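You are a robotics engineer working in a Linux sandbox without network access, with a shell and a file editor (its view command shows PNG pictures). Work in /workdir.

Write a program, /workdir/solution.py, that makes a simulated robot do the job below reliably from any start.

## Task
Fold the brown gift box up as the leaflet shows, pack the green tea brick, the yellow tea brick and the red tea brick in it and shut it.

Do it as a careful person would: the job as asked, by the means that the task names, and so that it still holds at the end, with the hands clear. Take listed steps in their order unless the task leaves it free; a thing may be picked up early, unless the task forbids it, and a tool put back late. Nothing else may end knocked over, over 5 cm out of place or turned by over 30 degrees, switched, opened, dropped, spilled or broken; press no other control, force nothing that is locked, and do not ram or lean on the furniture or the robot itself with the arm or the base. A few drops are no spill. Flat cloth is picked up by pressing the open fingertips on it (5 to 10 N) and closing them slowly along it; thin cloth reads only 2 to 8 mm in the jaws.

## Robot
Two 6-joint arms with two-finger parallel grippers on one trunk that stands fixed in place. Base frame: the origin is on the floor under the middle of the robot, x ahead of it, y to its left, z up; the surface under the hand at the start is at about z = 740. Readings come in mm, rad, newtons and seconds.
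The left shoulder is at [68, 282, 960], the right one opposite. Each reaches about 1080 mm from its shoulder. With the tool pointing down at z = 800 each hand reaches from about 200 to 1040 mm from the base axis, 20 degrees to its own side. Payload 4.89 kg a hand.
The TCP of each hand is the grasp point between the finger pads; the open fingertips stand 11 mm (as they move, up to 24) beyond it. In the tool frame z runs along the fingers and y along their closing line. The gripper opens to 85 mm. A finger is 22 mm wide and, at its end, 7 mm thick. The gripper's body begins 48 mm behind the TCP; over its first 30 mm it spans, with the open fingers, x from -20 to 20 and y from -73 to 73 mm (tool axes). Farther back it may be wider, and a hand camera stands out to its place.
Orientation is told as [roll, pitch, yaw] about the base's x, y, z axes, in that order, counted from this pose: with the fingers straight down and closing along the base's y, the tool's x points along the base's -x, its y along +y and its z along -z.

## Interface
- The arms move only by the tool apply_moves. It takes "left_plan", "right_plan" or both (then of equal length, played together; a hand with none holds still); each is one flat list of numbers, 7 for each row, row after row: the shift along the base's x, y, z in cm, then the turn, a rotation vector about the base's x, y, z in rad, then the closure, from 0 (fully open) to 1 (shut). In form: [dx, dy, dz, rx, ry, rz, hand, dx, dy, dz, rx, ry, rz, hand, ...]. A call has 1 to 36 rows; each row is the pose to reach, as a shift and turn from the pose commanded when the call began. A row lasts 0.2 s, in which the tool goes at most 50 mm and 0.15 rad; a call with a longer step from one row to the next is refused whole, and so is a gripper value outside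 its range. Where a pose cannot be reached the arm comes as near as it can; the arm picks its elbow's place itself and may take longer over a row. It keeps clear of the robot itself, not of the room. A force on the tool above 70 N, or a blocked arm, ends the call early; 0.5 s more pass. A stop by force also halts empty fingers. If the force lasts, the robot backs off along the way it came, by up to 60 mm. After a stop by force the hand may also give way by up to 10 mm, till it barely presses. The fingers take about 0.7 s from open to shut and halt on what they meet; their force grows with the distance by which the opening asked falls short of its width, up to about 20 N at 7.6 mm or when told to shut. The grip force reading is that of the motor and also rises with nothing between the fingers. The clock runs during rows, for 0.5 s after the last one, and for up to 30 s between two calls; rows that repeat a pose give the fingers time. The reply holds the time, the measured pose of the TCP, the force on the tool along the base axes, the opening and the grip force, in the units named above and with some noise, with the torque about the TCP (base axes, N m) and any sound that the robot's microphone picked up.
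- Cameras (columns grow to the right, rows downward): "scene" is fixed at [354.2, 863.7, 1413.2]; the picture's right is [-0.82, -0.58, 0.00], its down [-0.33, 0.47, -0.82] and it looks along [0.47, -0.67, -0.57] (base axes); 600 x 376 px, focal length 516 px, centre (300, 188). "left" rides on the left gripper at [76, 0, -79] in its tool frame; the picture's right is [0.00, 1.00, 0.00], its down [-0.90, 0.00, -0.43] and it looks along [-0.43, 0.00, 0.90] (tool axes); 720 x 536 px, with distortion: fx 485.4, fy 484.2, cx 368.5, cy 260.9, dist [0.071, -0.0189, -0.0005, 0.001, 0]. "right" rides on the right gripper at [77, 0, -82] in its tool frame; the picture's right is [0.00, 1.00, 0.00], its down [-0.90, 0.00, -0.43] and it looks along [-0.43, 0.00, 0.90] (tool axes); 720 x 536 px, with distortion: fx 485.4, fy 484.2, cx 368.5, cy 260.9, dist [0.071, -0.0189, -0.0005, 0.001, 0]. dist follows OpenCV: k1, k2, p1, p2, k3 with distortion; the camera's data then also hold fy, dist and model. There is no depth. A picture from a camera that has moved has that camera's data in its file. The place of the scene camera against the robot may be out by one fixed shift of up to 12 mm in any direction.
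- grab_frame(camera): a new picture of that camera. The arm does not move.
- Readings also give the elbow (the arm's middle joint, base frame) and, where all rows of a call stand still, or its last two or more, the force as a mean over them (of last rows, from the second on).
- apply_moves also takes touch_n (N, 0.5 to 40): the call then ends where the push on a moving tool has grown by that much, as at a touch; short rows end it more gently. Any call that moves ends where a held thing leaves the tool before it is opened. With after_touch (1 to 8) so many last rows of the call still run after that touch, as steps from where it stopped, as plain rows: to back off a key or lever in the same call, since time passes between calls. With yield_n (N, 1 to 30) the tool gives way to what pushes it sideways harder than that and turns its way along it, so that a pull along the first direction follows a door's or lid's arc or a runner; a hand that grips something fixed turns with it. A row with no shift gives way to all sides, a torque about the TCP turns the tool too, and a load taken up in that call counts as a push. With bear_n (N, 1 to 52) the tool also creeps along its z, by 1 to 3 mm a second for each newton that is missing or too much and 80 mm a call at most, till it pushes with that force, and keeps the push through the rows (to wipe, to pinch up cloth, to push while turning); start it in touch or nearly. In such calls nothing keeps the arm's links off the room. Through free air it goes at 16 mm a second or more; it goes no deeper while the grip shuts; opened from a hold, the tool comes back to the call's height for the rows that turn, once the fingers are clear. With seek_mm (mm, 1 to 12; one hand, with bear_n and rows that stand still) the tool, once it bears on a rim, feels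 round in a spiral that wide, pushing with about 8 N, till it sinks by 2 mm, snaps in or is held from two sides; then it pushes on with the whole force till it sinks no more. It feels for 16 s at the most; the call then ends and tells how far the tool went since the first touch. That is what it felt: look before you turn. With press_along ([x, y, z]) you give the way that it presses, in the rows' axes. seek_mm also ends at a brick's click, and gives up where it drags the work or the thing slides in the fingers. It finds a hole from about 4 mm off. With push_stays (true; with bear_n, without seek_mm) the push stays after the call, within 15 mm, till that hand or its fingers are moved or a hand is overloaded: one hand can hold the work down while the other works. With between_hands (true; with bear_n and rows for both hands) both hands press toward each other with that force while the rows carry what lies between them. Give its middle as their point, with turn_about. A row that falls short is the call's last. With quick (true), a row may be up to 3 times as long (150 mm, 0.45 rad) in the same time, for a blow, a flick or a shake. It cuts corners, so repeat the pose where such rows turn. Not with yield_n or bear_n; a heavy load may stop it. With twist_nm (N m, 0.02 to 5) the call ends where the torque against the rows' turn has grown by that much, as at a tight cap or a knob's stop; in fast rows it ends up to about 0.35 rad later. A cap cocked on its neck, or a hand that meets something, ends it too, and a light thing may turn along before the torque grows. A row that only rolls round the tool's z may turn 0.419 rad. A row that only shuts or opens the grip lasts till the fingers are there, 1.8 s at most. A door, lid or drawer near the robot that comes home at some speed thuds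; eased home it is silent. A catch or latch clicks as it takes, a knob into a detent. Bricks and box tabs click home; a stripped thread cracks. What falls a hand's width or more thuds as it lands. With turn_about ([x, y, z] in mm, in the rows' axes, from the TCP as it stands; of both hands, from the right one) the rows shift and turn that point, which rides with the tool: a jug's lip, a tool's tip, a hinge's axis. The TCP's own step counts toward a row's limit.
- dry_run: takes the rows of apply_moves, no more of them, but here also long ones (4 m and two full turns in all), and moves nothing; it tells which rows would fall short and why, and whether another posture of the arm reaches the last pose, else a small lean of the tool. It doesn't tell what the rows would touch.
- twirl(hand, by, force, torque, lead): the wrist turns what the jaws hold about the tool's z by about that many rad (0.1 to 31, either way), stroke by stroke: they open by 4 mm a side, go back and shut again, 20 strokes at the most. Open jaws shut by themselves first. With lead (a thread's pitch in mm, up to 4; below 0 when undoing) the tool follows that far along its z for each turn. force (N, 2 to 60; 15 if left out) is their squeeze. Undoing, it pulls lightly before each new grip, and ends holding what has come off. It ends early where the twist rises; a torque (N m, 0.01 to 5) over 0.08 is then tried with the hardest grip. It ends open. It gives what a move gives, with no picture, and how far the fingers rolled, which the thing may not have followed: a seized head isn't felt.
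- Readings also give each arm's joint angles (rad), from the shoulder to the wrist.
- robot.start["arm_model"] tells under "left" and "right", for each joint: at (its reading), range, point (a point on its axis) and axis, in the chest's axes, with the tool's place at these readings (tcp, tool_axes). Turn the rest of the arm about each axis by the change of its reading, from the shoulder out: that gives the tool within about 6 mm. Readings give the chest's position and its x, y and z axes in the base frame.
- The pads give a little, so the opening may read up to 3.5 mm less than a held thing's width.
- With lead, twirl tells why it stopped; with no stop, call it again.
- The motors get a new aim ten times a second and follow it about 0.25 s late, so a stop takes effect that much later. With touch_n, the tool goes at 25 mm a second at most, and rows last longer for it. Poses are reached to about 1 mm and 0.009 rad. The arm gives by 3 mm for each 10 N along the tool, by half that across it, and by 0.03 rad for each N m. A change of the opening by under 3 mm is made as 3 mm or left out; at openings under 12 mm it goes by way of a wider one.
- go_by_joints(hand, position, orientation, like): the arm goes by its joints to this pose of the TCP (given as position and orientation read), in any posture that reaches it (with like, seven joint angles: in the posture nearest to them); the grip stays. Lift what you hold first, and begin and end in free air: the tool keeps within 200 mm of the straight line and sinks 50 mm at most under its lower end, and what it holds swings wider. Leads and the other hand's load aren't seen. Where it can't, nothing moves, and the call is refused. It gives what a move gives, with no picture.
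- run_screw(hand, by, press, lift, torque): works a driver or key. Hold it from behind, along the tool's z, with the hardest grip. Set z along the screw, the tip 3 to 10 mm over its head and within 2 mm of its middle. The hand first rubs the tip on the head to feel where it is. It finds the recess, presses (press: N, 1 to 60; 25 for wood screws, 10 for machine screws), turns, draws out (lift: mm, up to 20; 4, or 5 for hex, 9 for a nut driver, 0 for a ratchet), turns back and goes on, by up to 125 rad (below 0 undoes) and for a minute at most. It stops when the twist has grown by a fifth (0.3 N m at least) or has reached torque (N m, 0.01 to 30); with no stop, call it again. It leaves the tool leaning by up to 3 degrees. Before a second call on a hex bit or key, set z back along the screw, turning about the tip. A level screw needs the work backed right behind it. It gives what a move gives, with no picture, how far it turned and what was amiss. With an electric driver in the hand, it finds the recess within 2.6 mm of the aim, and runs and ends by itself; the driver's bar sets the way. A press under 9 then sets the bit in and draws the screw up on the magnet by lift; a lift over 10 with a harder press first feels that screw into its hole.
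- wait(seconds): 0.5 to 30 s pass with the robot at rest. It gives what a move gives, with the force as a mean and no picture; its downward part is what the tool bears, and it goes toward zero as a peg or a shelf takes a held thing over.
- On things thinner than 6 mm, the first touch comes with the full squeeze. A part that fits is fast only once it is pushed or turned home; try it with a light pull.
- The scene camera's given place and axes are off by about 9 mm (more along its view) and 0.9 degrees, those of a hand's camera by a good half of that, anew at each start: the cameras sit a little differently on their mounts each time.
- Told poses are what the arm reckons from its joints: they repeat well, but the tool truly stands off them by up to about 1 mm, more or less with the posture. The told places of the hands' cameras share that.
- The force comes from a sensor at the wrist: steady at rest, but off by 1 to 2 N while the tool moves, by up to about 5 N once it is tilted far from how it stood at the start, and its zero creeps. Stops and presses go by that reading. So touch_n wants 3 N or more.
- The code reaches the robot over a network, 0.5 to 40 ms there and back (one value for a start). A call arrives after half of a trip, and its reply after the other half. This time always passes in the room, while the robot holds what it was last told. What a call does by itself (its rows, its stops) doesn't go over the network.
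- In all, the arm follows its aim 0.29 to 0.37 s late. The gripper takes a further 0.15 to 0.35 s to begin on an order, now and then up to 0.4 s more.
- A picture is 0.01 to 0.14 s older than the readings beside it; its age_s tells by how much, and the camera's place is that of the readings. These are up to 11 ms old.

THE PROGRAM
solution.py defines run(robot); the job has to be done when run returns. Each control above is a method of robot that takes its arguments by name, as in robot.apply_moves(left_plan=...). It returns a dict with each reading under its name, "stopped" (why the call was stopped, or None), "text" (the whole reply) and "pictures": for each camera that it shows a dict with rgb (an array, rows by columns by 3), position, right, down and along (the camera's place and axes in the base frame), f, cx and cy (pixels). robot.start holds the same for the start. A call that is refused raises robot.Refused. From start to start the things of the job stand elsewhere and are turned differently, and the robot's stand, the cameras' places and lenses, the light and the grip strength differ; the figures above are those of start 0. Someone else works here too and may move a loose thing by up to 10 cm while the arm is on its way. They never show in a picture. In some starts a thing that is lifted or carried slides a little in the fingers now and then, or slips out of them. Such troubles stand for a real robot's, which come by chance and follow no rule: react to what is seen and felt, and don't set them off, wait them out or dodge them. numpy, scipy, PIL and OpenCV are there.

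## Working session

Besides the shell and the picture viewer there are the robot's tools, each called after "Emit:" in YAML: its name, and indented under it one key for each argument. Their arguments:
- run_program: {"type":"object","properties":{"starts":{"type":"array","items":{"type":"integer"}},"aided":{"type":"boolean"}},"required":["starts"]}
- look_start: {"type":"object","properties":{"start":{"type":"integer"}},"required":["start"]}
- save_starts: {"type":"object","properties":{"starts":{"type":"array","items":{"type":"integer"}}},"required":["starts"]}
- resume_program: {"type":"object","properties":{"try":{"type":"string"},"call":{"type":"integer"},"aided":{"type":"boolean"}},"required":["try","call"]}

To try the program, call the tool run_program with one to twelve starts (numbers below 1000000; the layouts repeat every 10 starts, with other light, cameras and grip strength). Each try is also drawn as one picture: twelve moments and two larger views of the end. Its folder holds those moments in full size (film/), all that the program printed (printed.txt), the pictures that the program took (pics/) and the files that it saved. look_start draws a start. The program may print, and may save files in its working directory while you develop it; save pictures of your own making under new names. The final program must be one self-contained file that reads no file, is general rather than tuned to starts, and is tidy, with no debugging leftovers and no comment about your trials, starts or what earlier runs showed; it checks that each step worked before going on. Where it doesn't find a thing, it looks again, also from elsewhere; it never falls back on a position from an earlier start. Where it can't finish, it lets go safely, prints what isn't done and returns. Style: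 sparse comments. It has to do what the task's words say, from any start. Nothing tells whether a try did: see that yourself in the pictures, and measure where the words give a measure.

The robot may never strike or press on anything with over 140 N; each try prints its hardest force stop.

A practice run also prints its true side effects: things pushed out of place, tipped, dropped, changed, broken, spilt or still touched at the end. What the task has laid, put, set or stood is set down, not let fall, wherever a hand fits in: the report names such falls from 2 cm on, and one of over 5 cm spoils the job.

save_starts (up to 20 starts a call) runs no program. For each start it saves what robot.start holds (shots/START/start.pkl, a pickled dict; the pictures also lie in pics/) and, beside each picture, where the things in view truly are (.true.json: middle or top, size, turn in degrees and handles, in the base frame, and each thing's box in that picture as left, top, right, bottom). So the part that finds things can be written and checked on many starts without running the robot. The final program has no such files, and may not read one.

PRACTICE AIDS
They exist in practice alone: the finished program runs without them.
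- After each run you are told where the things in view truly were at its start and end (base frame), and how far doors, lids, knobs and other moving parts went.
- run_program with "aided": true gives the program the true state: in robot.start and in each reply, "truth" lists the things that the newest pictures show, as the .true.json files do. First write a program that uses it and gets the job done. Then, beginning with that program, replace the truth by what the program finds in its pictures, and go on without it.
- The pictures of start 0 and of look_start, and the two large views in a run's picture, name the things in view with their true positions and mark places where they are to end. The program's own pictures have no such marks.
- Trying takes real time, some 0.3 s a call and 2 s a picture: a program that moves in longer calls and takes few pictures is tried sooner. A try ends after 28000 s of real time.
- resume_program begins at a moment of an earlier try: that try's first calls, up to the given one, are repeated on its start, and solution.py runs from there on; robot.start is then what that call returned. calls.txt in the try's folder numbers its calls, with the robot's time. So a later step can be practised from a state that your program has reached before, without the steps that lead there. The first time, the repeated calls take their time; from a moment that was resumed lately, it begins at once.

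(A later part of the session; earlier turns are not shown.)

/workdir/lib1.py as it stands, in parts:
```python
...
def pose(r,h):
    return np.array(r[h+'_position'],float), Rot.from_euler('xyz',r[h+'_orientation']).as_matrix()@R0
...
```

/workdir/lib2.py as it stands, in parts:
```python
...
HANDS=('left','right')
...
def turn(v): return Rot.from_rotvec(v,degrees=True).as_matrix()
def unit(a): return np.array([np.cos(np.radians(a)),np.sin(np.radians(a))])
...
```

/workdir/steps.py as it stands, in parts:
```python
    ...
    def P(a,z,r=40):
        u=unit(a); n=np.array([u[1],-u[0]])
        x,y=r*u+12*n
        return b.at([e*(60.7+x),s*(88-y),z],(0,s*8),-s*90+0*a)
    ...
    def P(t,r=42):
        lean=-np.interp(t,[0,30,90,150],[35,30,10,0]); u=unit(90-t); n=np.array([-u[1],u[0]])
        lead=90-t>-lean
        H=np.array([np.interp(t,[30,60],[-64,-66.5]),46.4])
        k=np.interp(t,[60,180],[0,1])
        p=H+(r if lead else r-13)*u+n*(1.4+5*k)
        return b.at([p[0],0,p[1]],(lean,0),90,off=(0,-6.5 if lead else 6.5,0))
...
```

View /workdir/my/t.png

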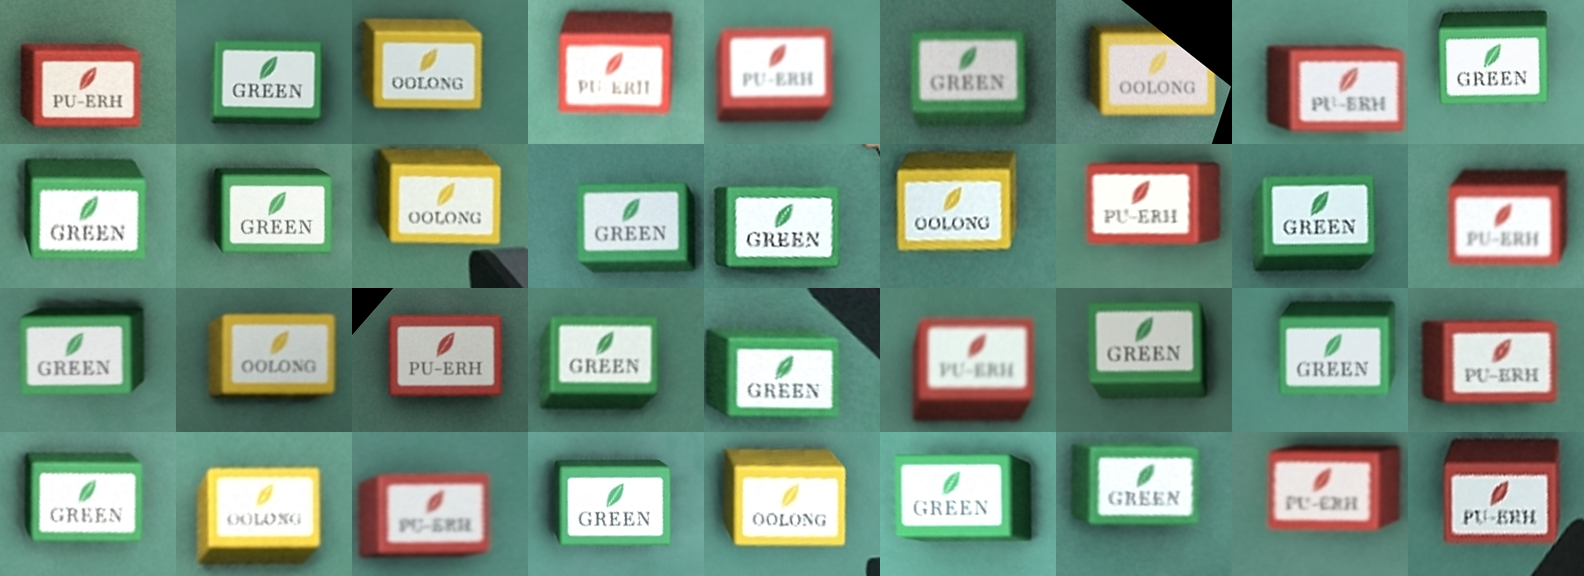

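```bash
cd /workdir/src; cat > c_sight.py <<'E'


MAT_COLOUR = np.array([100.0, 150.0, 128.0])
CELL = 5.0


def disc(size):
    return cv2.getStructuringElement(cv2.MORPH_ELLIPSE, (size, size))


def fill_hull(canvas, pixels):
    corners = cv2.convexHull(np.round(np.clip(pixels, -2000, 2000) * 8).astype(np.int32))
    cv2.fillConvexPoly(canvas, corners, 1, cv2.LINE_8, 3)


def sample(image, pixels, how=cv2.INTER_LINEAR):
    pixels = np.asarray(pixels, np.float32)
    flat = pixels.ndim == 2
    if flat and not len(pixels):
        return np.zeros((0, *image.shape[2:]))
    values = cv2.remap(image, pixels[None] if flat else pixels, None, how)
    return values[0] if flat else values


def between_pixels(image, pixels):
    pixels = np.clip(pixels, 0, np.array(image.shape[::-1]) - 1.001)
    (u, v), (a, b) = pixels.astype(int).T, (pixels % 1).T
    return ((image[v, u] * (1 - a) + image[v, u + 1] * a) * (1 - b)
            + (image[v + 1, u] * (1 - a) + image[v + 1, u + 1] * a) * b)


class Camera:
    """What is learnt about a hand's camera: how it sits on its mount, and its colour cast."""

    def __init__(self):
        self.mount = np.zeros(6)
        self.gain = None

    def balanced(self, rgb):
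        if self.gain is None:
            r, g, b = np.moveaxis(rgb, -1, 0)
            mat = (g > 1.2 * r) & (g > 0.95 * b) & (g > 50)
            if mat.mean() < 0.1:
                return rgb
            gain = MAT_COLOUR / np.median(rgb[mat], 0)
            self.gain = (gain / gain.mean()).astype(np.float32)
        return rgb * self.gain


class View:
    def __init__(self, picture, camera, pose):
        self.camera = camera
        self.place = np.array(picture['position']) - [0, 0, TABLE]
        self.axes = np.array([picture[key] for key in ('right', 'down', 'along')])
        self.focal = np.array([picture['f'], picture.get('fy', picture['f'])])
        self.middle = np.array([picture['cx'], picture['cy']])
        lens = np.array([[self.focal[0], 0, self.middle[0]], [0, self.focal[1], self.middle[1]], [0, 0, 1]])
        rgb = cv2.undistort(np.asarray(picture['rgb'], np.float32), lens, np.array(picture.get('dist', [0] * 5), float))
        self.rgb = camera.balanced(cv2.GaussianBlur(rgb, (0, 0), 0.8))
        self.free = self.unhidden(pose, 12)
        self.between = self.unhidden(pose, 0)
        r, g, b = np.moveaxis(self.rgb, -1, 0)
        card = ((r - b) > 0.025 * (r + g + b) + 2) & (r > 0.97 * g)
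        self.mat = ((g > 1.2 * r) & (g > b) & (g > 30)).astype(np.uint8)
        self.card = cv2.morphologyEx(card.astype(np.uint8), cv2.MORPH_CLOSE, disc(5))
        self.card = cv2.morphologyEx(self.card, cv2.MORPH_OPEN, disc(5))
        outside, inside = (cv2.distanceTransform(m, cv2.DIST_L2, 5) for m in (1 - self.card, self.card))
        self.gap = cv2.GaussianBlur(np.clip(outside - inside + self.card - 0.5, -60, 60), (0, 0), 1)
        self.vote = (2 * self.card.astype(np.float32) - 1) * self.free

    def unhidden(self, pose, margin):
        """The pixels that the hand's own fingers leave free."""
        hidden = np.zeros(self.rgb.shape[:2], np.uint8)
        for s in (1, -1):
            half = pose[6] / 2
            pad = cuboid((-11, 11), (s * half, s * (half + 7)), (0, -37))
            back = cuboid((-9, 9), (s * half, s * (half + 33)), (-43, -60))
            link = cuboid((-20, 20), (s * min(half, 6), s * (half + 33)), (-58, -85))
            for part in (np.r_[pad, back], link):
                fill_hull(hidden, self.pixels(part @ tool_axes(pose).T + pose[:3]))
        if margin:
            hidden[[0, -1]] = hidden[:, [0, -1]] = 1
            hidden = cv2.dilate(hidden, disc(2 * margin + 1))
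        return 1 - hidden

    def frame(self):
        mount = self.camera.mount
        return self.place + mount[:3] @ self.axes, turn(mount[3:]) @ self.axes

    def pixels(self, points):
        place, axes = self.frame()
        seen = (points - place) @ axes.T
        return seen[..., :2] / np.maximum(seen[..., 2:], 1) * self.focal + self.middle

    def ground(self, pixels, z=0.0):
        place, axes = self.frame()
        rays = np.c_[(pixels - self.middle) / self.focal, np.ones(len(pixels))] @ axes
        return (place + rays * (z - place[2]) / np.minimum(rays[:, 2:], -0.05))[:, :2]

    def from_above(self, image, xs, ys):
        x, y = np.meshgrid(xs, ys)
        return sample(image, self.pixels(np.stack([x, y, 0 * x], -1)))

    def cover(self, parts):
        canvas = np.zeros(self.card.shape, np.uint8)
        for part in parts:
            fill_hull(canvas, self.pixels(part))
        return canvas

    def outline(self, state):
        """The rim points that stand out against the background here, and the face on which they do."""
        every = np.arange(len(RIM_PANEL))
        axes = panel_frames(state)[0][RIM_PANEL]
        middle = rim(state, every, 0 * every)
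        at = self.pixels(middle)
        along, out = (self.pixels(middle + np.einsum('nij,nj->ni', axes[..., :2], way)) - at
                      for way in (RIM_ALONG, RIM_OUT))
        normal = along[:, ::-1] * [1, -1] / np.maximum(np.linalg.norm(along, axis=1, keepdims=True), 1e-6)
        normal *= np.where((normal * out).sum(1) < 0, -1, 1)[:, None]
        face = CARD * np.sign(((self.pixels(middle + axes[..., 2]) - at) * normal).sum(1))
        at, cover = self.pixels(rim(state, every, face)), self.cover(slabs(state))
        good = sample(self.free, at, cv2.INTER_NEAREST) > 0
        for way in (2, 6):
            good &= sample(cover, at + way * normal, cv2.INTER_NEAREST) == 0
        return every[good], face[good]

    def bricks(self, z):
        """colour: (x, y, yaw, height of the top) of each brick whose label shows near height z."""
        low, high = self.rgb.min(2), self.rgb.max(2)
        white = (low > 0.8 * high) & (low > 0.55 * np.percentile(self.rgb[..., 1], 80))
        white = cv2.morphologyEx(white.astype(np.uint8) * self.between, cv2.MORPH_OPEN, disc(3))
        found = {}
        for contour in cv2.findContours(white, cv2.RETR_EXTERNAL, cv2.CHAIN_APPROX_NONE)[0]:
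            if cv2.contourArea(contour) < 150:
                continue
            hull = cv2.convexHull(self.ground(contour[:, 0], z).astype(np.float32))
            centre, size, yaw = cv2.minAreaRect(hull)
            yaw, size = (yaw, np.array(size)) if size[0] > size[1] else (yaw + 90, np.array(size[::-1]))
            if np.abs(size / LABEL - 1).max() > 0.3 or cv2.contourArea(hull) < 0.85 * size.prod():
                continue
            brick = self.brick(np.array(centre), wrap(yaw, 180), size, z)
            if brick:
                found[brick[0]] = brick[1]
        return found

    def brick(self, centre, yaw, size, z):
        """Traces a label's four edges and reads the colour around it."""
        depth, sides, colours = np.arange(-4, 4.1, 0.25), [], []
        for k in range(4):
            out, half = unit(yaw + 90 * k), size[k % 2] / 2
            across = np.linspace(-0.35, 0.35, 12) * size[1 - k % 2]
            points = centre + across[:, None, None] * unit(yaw + 90 * k + 90) + (half + depth)[:, None] * out
            colour = sample(self.rgb, self.pixels(np.dstack([points, np.full(points.shape[:2], z)])))
            low = colour.min(2)
            level = (low[:, depth < 0].max(1) + low[:, depth > 0].min(1))[:, None] / 2
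            fall = np.maximum(-np.diff(low), 0) * (np.abs(low[:, 1:] - level) < 0.7 * np.ptp(low, axis=1)[:, None] / 2)
            reach = half + (fall * (depth[1:] - 0.125)).sum(1) / np.maximum(fall.sum(1), 1e-6)
            sides.append(np.polyfit(across, reach, 1))
            colours.append(np.median(colour[:, depth > 0][np.arange(12), low[:, depth > 0].argmin(1)], 0))
        r, g, b = np.median(colours, 0)
        if min(r, g, b) > 0.55 * max(r, g, b):
            return None
        slope, reach = np.array(sides).T
        centre = centre + flat_turn(yaw) @ (reach[:2] - reach[2:]) / 2
        yaw -= np.degrees(np.average(slope, weights=[1, 3, 1, 3]))
        eye = self.frame()[0][2]
        top = eye - (eye - z) * LABEL.sum() / reach.sum()
        return 'green' if g > 1.2 * r else 'red' if r > 1.7 * g else 'yellow', np.r_[centre, yaw, top]


def search(views, state, yaws, within):
    """The place and turn at which the box's shape covers the most card."""
    half, steps = 80, int(within / CELL)
    grid = np.arange(-half - steps, half + steps + 1) * CELL
    origin = np.array([state['x'], state['y']])
    votes = [view.from_above(view.vote, origin[0] + grid, origin[1] + grid) for view in views]
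    best = -np.inf, state
    for yaw in yaws:
        parts, score = slabs({**state, 'yaw': yaw}), 0
        for view, vote in zip(views, votes):
            shape, eye = np.zeros((2 * half + 1,) * 2, np.uint8), view.frame()[0]
            for part in parts:
                shadow = eye[:2] + (part[:, :2] - eye[:2]) * eye[2] / (eye[2] - part[:, 2:])
                fill_hull(shape, (shadow - origin) / CELL + half)
            score = score + cv2.matchTemplate(vote, shape.astype(np.float32), cv2.TM_CCORR)
        if score.max() > best[0]:
            dy, dx = (np.array(np.unravel_index(score.argmax(), score.shape)) - steps) * CELL
            best = score.max(), {**state, 'x': origin[0] + dx, 'y': origin[1] + dy, 'yaw': yaw}
    return best[1]


def scan(views, state, name, angles):
    """The angle of one crease at which the box's shape covers the most card."""
    def score(angle):
        parts = slabs({**state, name: angle})
        return sum(float((view.cover(parts) * view.vote).sum()) for view in views) - 2 * abs(angle - state[name])
    return {**state, name: float(max([state[name], *angles], key=score))}


def fit(views, state, loose=(), cameras=()):
    """Lays the box's outline on the pictures. Returns the state and the share of the outline that fits."""
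    names = ['x', 'y', 'yaw', *loose]
    first = np.r_[[state[n] for n in names], np.zeros(6 * len(cameras) + 1)]
    doubt = np.r_[[50] * 3, [6] * len(loose), [2, 2, 2, 0.25, 0.25, 0.25] * len(cameras), 0.2]
    values = first.copy()

    def unpack(values):
        for i, camera in enumerate(cameras):
            camera.mount = values[len(names) + 6 * i:][:6].copy()
        return {**state, **dict(zip(names, values))}

    def gaps(values):
        axes, origins = panel_frames(unpack(values))
        found = []
        for view, (index, face) in zip(views, outlines):
            panel = RIM_PANEL[index]
            points = np.einsum('nij,nj->ni', axes[panel], np.c_[RIM_PLACE[index], face]) + origins[panel]
            found.append(between_pixels(view.gap, view.pixels(points)) + values[-1])
        return np.concatenate(found)

    def misfit(values):
        gap = gaps(values)
        return np.r_[np.sign(gap) * scale * np.sqrt(np.log1p((gap / scale) ** 2)), (values - first) / doubt]

    for scale in (8, 3, 1.2):
        outlines = [view.outline(unpack(values)) for view in views]
        values = least_squares(misfit, values, max_nfev=15, ftol=1e-4).x
    gap = gaps(values)
    return unpack(values), float((np.abs(gap) < 3).sum() / max(len(gap), 60))


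def table_edge(views, state):
    """Where the mat's near edge crosses y = 0, and the turn of its normal."""
    xs, ys, points = np.arange(450.0, 800), np.arange(-400.0, 400, 8), []
    for view in views:
        free = view.free * (1 - cv2.dilate(view.cover(slabs(state)), disc(21)))
        mat, free = (view.from_above(image.astype(np.float32), xs, ys) for image in (view.mat, free))
        for y, row, known in zip(ys, mat, free):
            i = int(np.argmax(np.convolve(row > 0.5, np.ones(12), 'valid') == 12))
            if i > 20 and known[i - 20:i + 12].min() > 0.9 and row[i - 20:i - 3].max() < 0.5:
                points.append((xs[i] - 0.5, y))
    if len(points) < 15:
        return None
    x, y = np.array(points).T
    line = least_squares(lambda p: np.r_[p[0] + p[1] * y - x, 30 * p[1]], [np.median(x), 0], loss='cauchy').x
    return line[0], -np.degrees(np.arctan(line[1]))
E
cd /workdir; cat > lab.py <<'E'
import pickle,json,glob,sys,time
for f in ('a_arms','b_model','c_sight'): exec(compile(open(f'/workdir/src/{f}.py').read(),f,'exec'))
np.set_printoptions(precision=1,suppress=True,linewidth=200)
class Fake:
    def __init__(s,st): s.start=st
def overlay(v,state=None,scale=1):
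    im=np.clip(v.rgb[:,:,::-1],0,255).astype(np.uint8).copy()
    im[v.free==0]//=2
    im[(v.card>0)&(cv2.erode(v.card,disc(3))==0)]=(255,0,255)
    if state:
        i,f=v.outline(state)
        for u in v.pixels(rim(state,i,f)): cv2.circle(im,tuple(np.round(u*8).astype(int)),10,(0,255,255),-1,cv2.LINE_AA,3)
    im=im[::-1,::-1]
    return cv2.resize(im,None,fx=scale,fy=scale,interpolation=cv2.INTER_AREA)
def sheet(ims,n,name='my/t.png'):
    ims=list(ims); ims+=[ims[0]*0]*(-len(ims)%n)
    cv2.imwrite('/workdir/'+name,np.vstack([np.hstack(ims[i:i+n]) for i in range(0,len(ims),n)]))
E
cat > t1.py <<'E'
from lab import *
ims=[]
for s in range(20):
    st=pickle.load(open(f'shots/{s}/start.pkl','rb')); A=Arms(Fake(st))
    cams={h:Camera() for h in HANDS}; V=[View(st['pictures'][h],cams[h],A.pose[h]) for h in HANDS]
    T=[t for h in ('left','right','scene') for t in (lambda d:d if isinstance(d,list) else d['things'])(json.load(open(f'shots/{s}/pics/000_{h}.true.json')))]
    b=[t for t in T if t['name']=='brown gift box'][0]
    t0=time.time(); S=search(V,{**FLAT,'x':780,'y':0},np.arange(-180,180,5),200); t1=time.time()
    S,q=fit(V,S,cameras=list(cams.values())); t2=time.time()
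    o=f"{s} {np.array([S['x']-b['centre'][0],S['y']-b['centre'][1],wrap(S['yaw']-b['yaw']-90)])} q{q:.2f} {t1-t0:.1f}s {t2-t1:.1f}s edge {np.array(table_edge(V,S) or 0)} "
    for v in V:
        for c,p in v.bricks(18).items():
            t=min([t for t in T if t['name']=='tea brick'],key=lambda t:np.hypot(*(p[:2]-t['centre'][:2])))
            o+=f"{c[0]}{np.r_[p[:2]-t['centre'][:2],wrap(p[2]-t['yaw'],180),p[3]]} "
    print(o)
    if s in(1,6,10): ims+=[overlay(v,S,.7) for v in V]
sheet(ims,3)
E
python3 t1.py
```

```text
0 [ 9.  -6.4 -0.6] q1.00 0.6s 0.1s edge [586.1  -0.4] r[11.5 -6.4 -0.1  8.4] y[ 4.5 -5.  -1.   3.7] g[ 6.3 -4.6 -1.   5.2] 
1 [ 1.3 -1.4 -0.3] q0.97 0.6s 0.3s edge [627.6   0.1] r[ 1.3 -0.7 -0.3 13.5] 
2 [0.  1.6 0.6] q0.99 0.6s 0.2s edge 0 r[-1.4  3.   0.6 13.9] g[-0.5  1.1  0.3 16.6] y[-1.1  4.7 -0.8 13.2] 
3 [-1.3 -2.1  0.3] q0.95 0.9s 0.2s edge [629.6   0.5] r[ 1.9 -1.7  0.1  6.2] g[ 3.6 -3.   0.5  4.4] 
4 [-7.6 -1.4  0. ] q0.92 0.5s 0.2s edge [620.7  -0.2] r[-5.7 -1.6  0.3  2.1] y[-7.6 -3.5 -0.1  3.8] 
5 [4.3 2.5 0.2] q0.89 0.7s 0.3s edge [583.9   0.3] r[2.  2.  0.6 7.9] y[ 0.6  0.4 -1.2  7.7] 
6 [-3.8 -1.3 -0.2] q0.98 0.5s 0.2s edge [673.2   0.2] r[-5.8 -1.2 -0.1  1.6] y[-4.3 -1.3  0.8  6.8] g[-3.8 -2.3  0.8 11.5] 
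7 [-2.3 -1.7 -0.4] q1.00 0.5s 0.2s edge [574.   -0.3] r[-1.1 -3.   0.1 10.8] y[-2.4 -3.5  0.3  7.3] g[-2.7 -2.4 -0.3 13.4] 
8 [-1.  -3.1  0.2] q0.98 0.5s 0.3s edge [574.8   0.2] r[-2.3 -2.3 -0.1 10.4] g[ 1.9 -3.   0.6 11.4] 
9 [4.1 2.4 0.5] q0.96 0.5s 0.2s edge [582.5   0.2] r[3.5 2.5 0.5 9.7] y[ 3.6  1.8 -0.1  8.9] g[ 3.1  1.1  0.4 12.1] 
10 [0.9 4.5 0.1] q0.99 0.5s 0.2s edge [580.4   0. ] r[ 1.7  5.   0.3 14.6] y[-0.5  6.5 -0.1  1.9] g[ 1.4  4.8 -0.2  6. ] 
11 [ 1.7 -4.8 -0.1] q0.96 0.5s 0.2s edge [630.5  -0.2] r[ 1.8 -5.7 -0.8  5.7] g[ 3.4 -5.9 -0.5 15.4] 
12 [ 0.9 -2.5  0.7] q1.00 0.5s 0.2s edge [575.5   0. ] r[-0.5 -0.7  0.5 14.5] g[ 1.4 -3.1  0.6 16.4] 
13 [-2.6 -2.3  0.3] q0.93 0.6s 0.2s edge [624.4  -0.1] r[-4.4 -4.4  0.4  0.8] g[-3.1 -2.   0.1 10. ] 
14 [-4.3  1.2  0.5] q0.96 0.6s 0.4s edge [623.5  -0.2] r[-2.6  0.9  0.5  7.9] y[-3.6  0.2  0.5  8.1] 
15 [-2.5 -2.5  0.1] q1.00 0.5s 0.2s edge [576.5   0.2] r[-3.6 -2.3  0.5  5.1] y[-2.7 -3.5 -0.   5.9] 
16 [ 1.1  0.2 -0.6] q0.98 0.5s 0.3s edge [676.2  -0.3] r[ 2.4 -0.3 -0.5 11. ] y[ 4.8 -5.6  0.4 17.4] g[-1.1 -3.3  0.6 23.3] 
17 [ 3.   5.9 -0.2] q1.00 0.5s 0.2s edge [579.   -0.1] r[ 5.   6.5 -0.  14.3] y[2.3 5.  0.3 6.6] g[ 2.5  5.3  0.  15.8] 
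18 [ 0.2 -2.4  0.2] q1.00 0.5s 0.1s edge [577.5   0.1] r[-1.  -2.9  0.   6.3] y[ 1.3 -0.9 -0.7  1.9] 
19 [-4.8 -2.4  0.5] q0.97 0.5s 0.2s edge [574.    0.4] r[-4.9 -2.2  0.5  4.9] g[-2.2 -2.6  1.   3. ] y[-0.6 -2.4  0.1  8. ] g[-2.  -2.9  0.6 12.5] 
```

View /workdir/my/t.png

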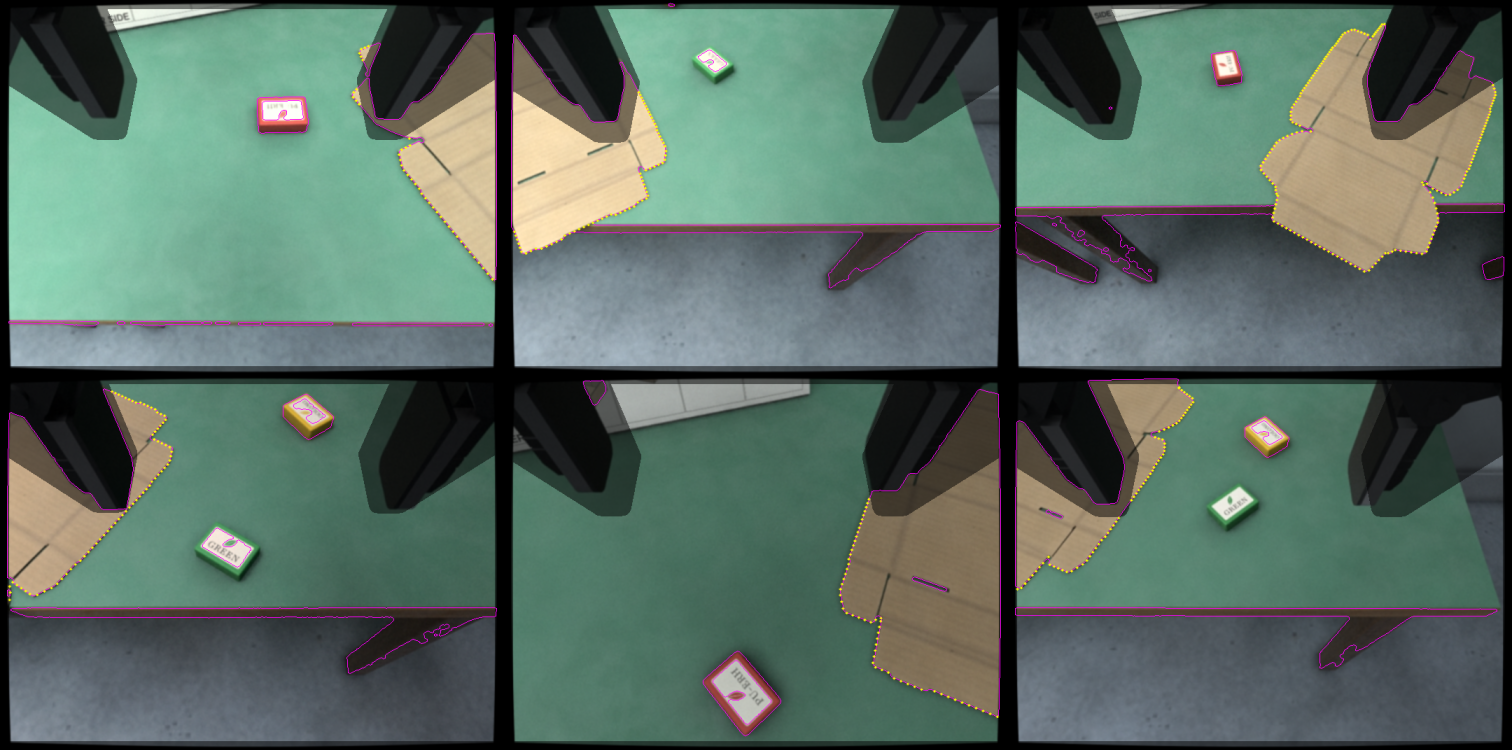

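```bash
cd /workdir; cat > t2.py <<'E'
from lab import *
R=[]
for s in range(20):
    st=pickle.load(open(f'shots/{s}/start.pkl','rb')); A=Arms(Fake(st))
    for h in HANDS:
        c=Camera(); v=View(st['pictures'][h],c,A.pose[h])
        T=(lambda d:d if isinstance(d,list) else d['things'])(json.load(open(f'shots/{s}/pics/000_{h}.true.json')))
        F=v.bricks(18)
        for t in T:
            if t['name']!='tea brick': continue
            u=v.pixels(np.array([*t['centre'][:2],18.]))
            if not(20<u[0]<700 and 20<u[1]<516) or not v.free[int(u[1]),int(u[0])]: continue
            x,y=u.astype(int); P=v.rgb[y-14:y+14,x-14:x+14].reshape(-1,3); w=np.median(P[P.min(1)>np.percentile(P.min(1),75)],0)
            ok=any(np.hypot(*(p[:2]-t['centre'][:2]))<15 for p in F.values())
            raw=w/c.gain
            if raw.max()<245: R.append(w/w.mean())
            if not ok: print(s,h,t['centre'],u,w,np.percentile(v.rgb[...,1],80))
R=np.array(R); print(np.round(R.mean(0),3).tolist(),np.round(R.std(0),3).tolist(),np.round(R.min(0),3).tolist(),np.round(R.max(0),3).tolist())
E
python3 t2.py
```

```text
1 right [890.0, -291.0, 749.0] [423.5 448.2] [272.5 255.4 235.2] 183.9383
3 left [838.0, 320.0, 749.0] [485.9 360.2] [242.1 240.1 231.4] 157.5344
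4 right [724.0, -216.0, 749.0] [405.5 349. ] [257.4 254.2 251.8] 149.99052
5 right [670.0, -258.0, 749.0] [568.8 104.2] [246.8 243.3 240.6] 136.77316
11 left [855.0, 220.0, 749.0] [371.2 452.2] [252.9 254.8 241.1] 153.9057
11 right [1066.0, -199.0, 749.0] [554.2 509.1] [51.1 56.  50.6] 149.88132
14 right [724.0, -216.0, 749.0] [439.6 243.3] [259.7 256.5 247.2] 162.80002
15 right [670.0, -258.0, 749.0] [529.  117.8] [271.6 254.3 238.1] 159.01787
16 right [932.0, -279.0, 749.0] [425.  486.9] [277.1 248.9 237.2] 156.50134
17 left [908.0, 383.0, 749.0] [507.3 423.6] [218.7 215.3 204.2] 129.83284
18 right [852.0, -215.0, 749.0] [354.3 451.2] [200.8 196.7 186.9] 112.58972
[1.0230000019073486, 1.0119999647140503, 0.9649999737739563] [0.017000000923871994, 0.013000000268220901, 0.009999999776482582] [0.9710000157356262, 0.9900000095367432, 0.9449999928474426] [1.055999994277954, 1.065999984741211, 0.9900000095367432]
```

```bash
cd /workdir; sed -i 's/\[100.0, 150.0, 128.0\]/[98.0, 148.0, 133.0]/' src/c_sight.py; cat > t2.py <<'E'
from lab import *
ims=[]
for s,h,u in((1,'right',(423,448)),(3,'left',(486,360)),(4,'right',(405,349)),(5,'right',(569,104)),(14,'right',(440,243)),(15,'right',(529,118)),(17,'left',(507,424)),(18,'right',(354,451))):
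    st=pickle.load(open(f'shots/{s}/start.pkl','rb')); A=Arms(Fake(st))
    c=Camera(); v=View(st['pictures'][h],c,A.pose[h])
    low, high = v.rgb.min(2), v.rgb.max(2)
    white = (low > 0.8 * high) & (low > 0.55 * np.percentile(v.rgb[..., 1], 80))
    w2=cv2.morphologyEx(white.astype(np.uint8) * v.between, cv2.MORPH_OPEN, disc(3))
    sl=np.s_[u[1]-50:u[1]+50,u[0]-50:u[0]+50]
    ims.append(cv2.resize(np.vstack([np.clip(v.rgb[sl][...,::-1],0,255).astype(np.uint8),np.dstack([w2[sl]*255]*3)]),None,fx=1.5,fy=1.5))
sheet(ims,8)
E
python3 t2.py
```

```text
(no output)
```

View /workdir/my/t.png

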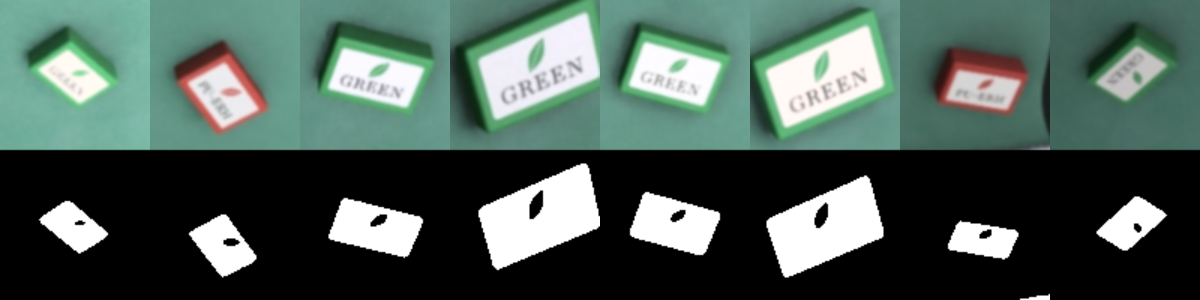

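```bash
cd /workdir; cat > t2.py <<'E'
from lab import *
for s,h,u in((1,'right',(423,448)),(3,'left',(486,360)),(4,'right',(405,349)),(5,'right',(569,104)),(14,'right',(440,243)),(15,'right',(529,118)),(17,'left',(507,424)),(18,'right',(354,451))):
    st=pickle.load(open(f'shots/{s}/start.pkl','rb')); A=Arms(Fake(st))
    c=Camera(); v=View(st['pictures'][h],c,A.pose[h])
    low, high = v.rgb.min(2), v.rgb.max(2)
    white = (low > 0.8 * high) & (low > 0.55 * np.percentile(v.rgb[..., 1], 80))
    w2=cv2.morphologyEx(white.astype(np.uint8) * v.between, cv2.MORPH_OPEN, disc(3))
    for contour in cv2.findContours(w2, cv2.RETR_EXTERNAL, cv2.CHAIN_APPROX_NONE)[0]:
        if np.hypot(*(contour[:,0].mean(0)-u))<25:
            hull = cv2.convexHull(v.ground(contour[:, 0], 18).astype(np.float32))
            centre, size, yaw = cv2.minAreaRect(hull); print(s,np.array(size),yaw,cv2.contourArea(hull)/np.prod(size))
            yaw, size = (yaw, np.array(size)) if size[0] > size[1] else (yaw + 90, np.array(size[::-1]))
            print(v.brick(np.array(centre),yaw,size,18))
E
python3 t2.py
```

```text
1 [47.3 29.1] 42.883880615234375 0.9747995186016248
None
3 [47.8 28.8] 35.008941650390625 0.9785364971974263
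('red', array([854.9, 320.3,  35.1,  19.2]))
4 [48.8 29.8] 73.23377990722656 0.9819776755420715
None
5 [29.  47.5] 23.726402282714844 0.988592481662685
None
14 [47.7 29.5] 73.57286834716797 0.9828666397852357
None
15 [29.4 47.6] 24.137432098388672 0.9899386234917765
None
17 [48.4 29.2] 77.61604309082031 0.9722398615069109
('red', array([922.8, 389.9,  77.8,  26.4]))
18 [29.1 47.4] 49.90681076049805 0.9707677036171427
('green', array([ 850. , -211.3,  139.7,    8.4]))
```

```bash
cd /workdir; sed 's/        if min(r, g, b) > 0.55/        print(r,g,b,np.array(colours))\n        if min(r, g, b) > 0.55/' -i src/c_sight.py; python3 t2.py | head -24; sed -i '/print(r,g,b/d' src/c_sight.py
```

```text
1 [47.3 29.1] 42.883880615234375 0.9747995186016248
103.80031 182.85638 135.28491 [[112.9 180.9 148.3]
 [105.5 206.8 134.7]
 [ 82.6 165.  105.9]
 [102.1 184.8 135.8]]
None
3 [47.8 28.8] 35.008941650390625 0.9785364971974263
179.39008 89.87536 82.02033 [[165.6 117.4 108.6]
 [202.   89.2  82.2]
 [179.2  85.8  80.6]
 [179.6  90.5  81.8]]
('red', array([854.9, 320.3,  35.1,  19.2]))
4 [48.8 29.8] 73.23377990722656 0.9819776755420715
89.046844 160.65652 115.39856 [[ 89.9 158.6 116.7]
 [ 92.4 179.4 116.8]
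 [ 57.5 122.6  73.9]
 [ 88.2 162.7 114.1]]
None
5 [29.  47.5] 23.726402282714844 0.988592481662685
80.1415 143.78284 103.0208 [[ 82.5 142.7 106.7]
 [ 86.1 159.  107.7]
 [ 39.9  91.8  52.4]
 [ 77.8 144.8  99.3]]
None
```

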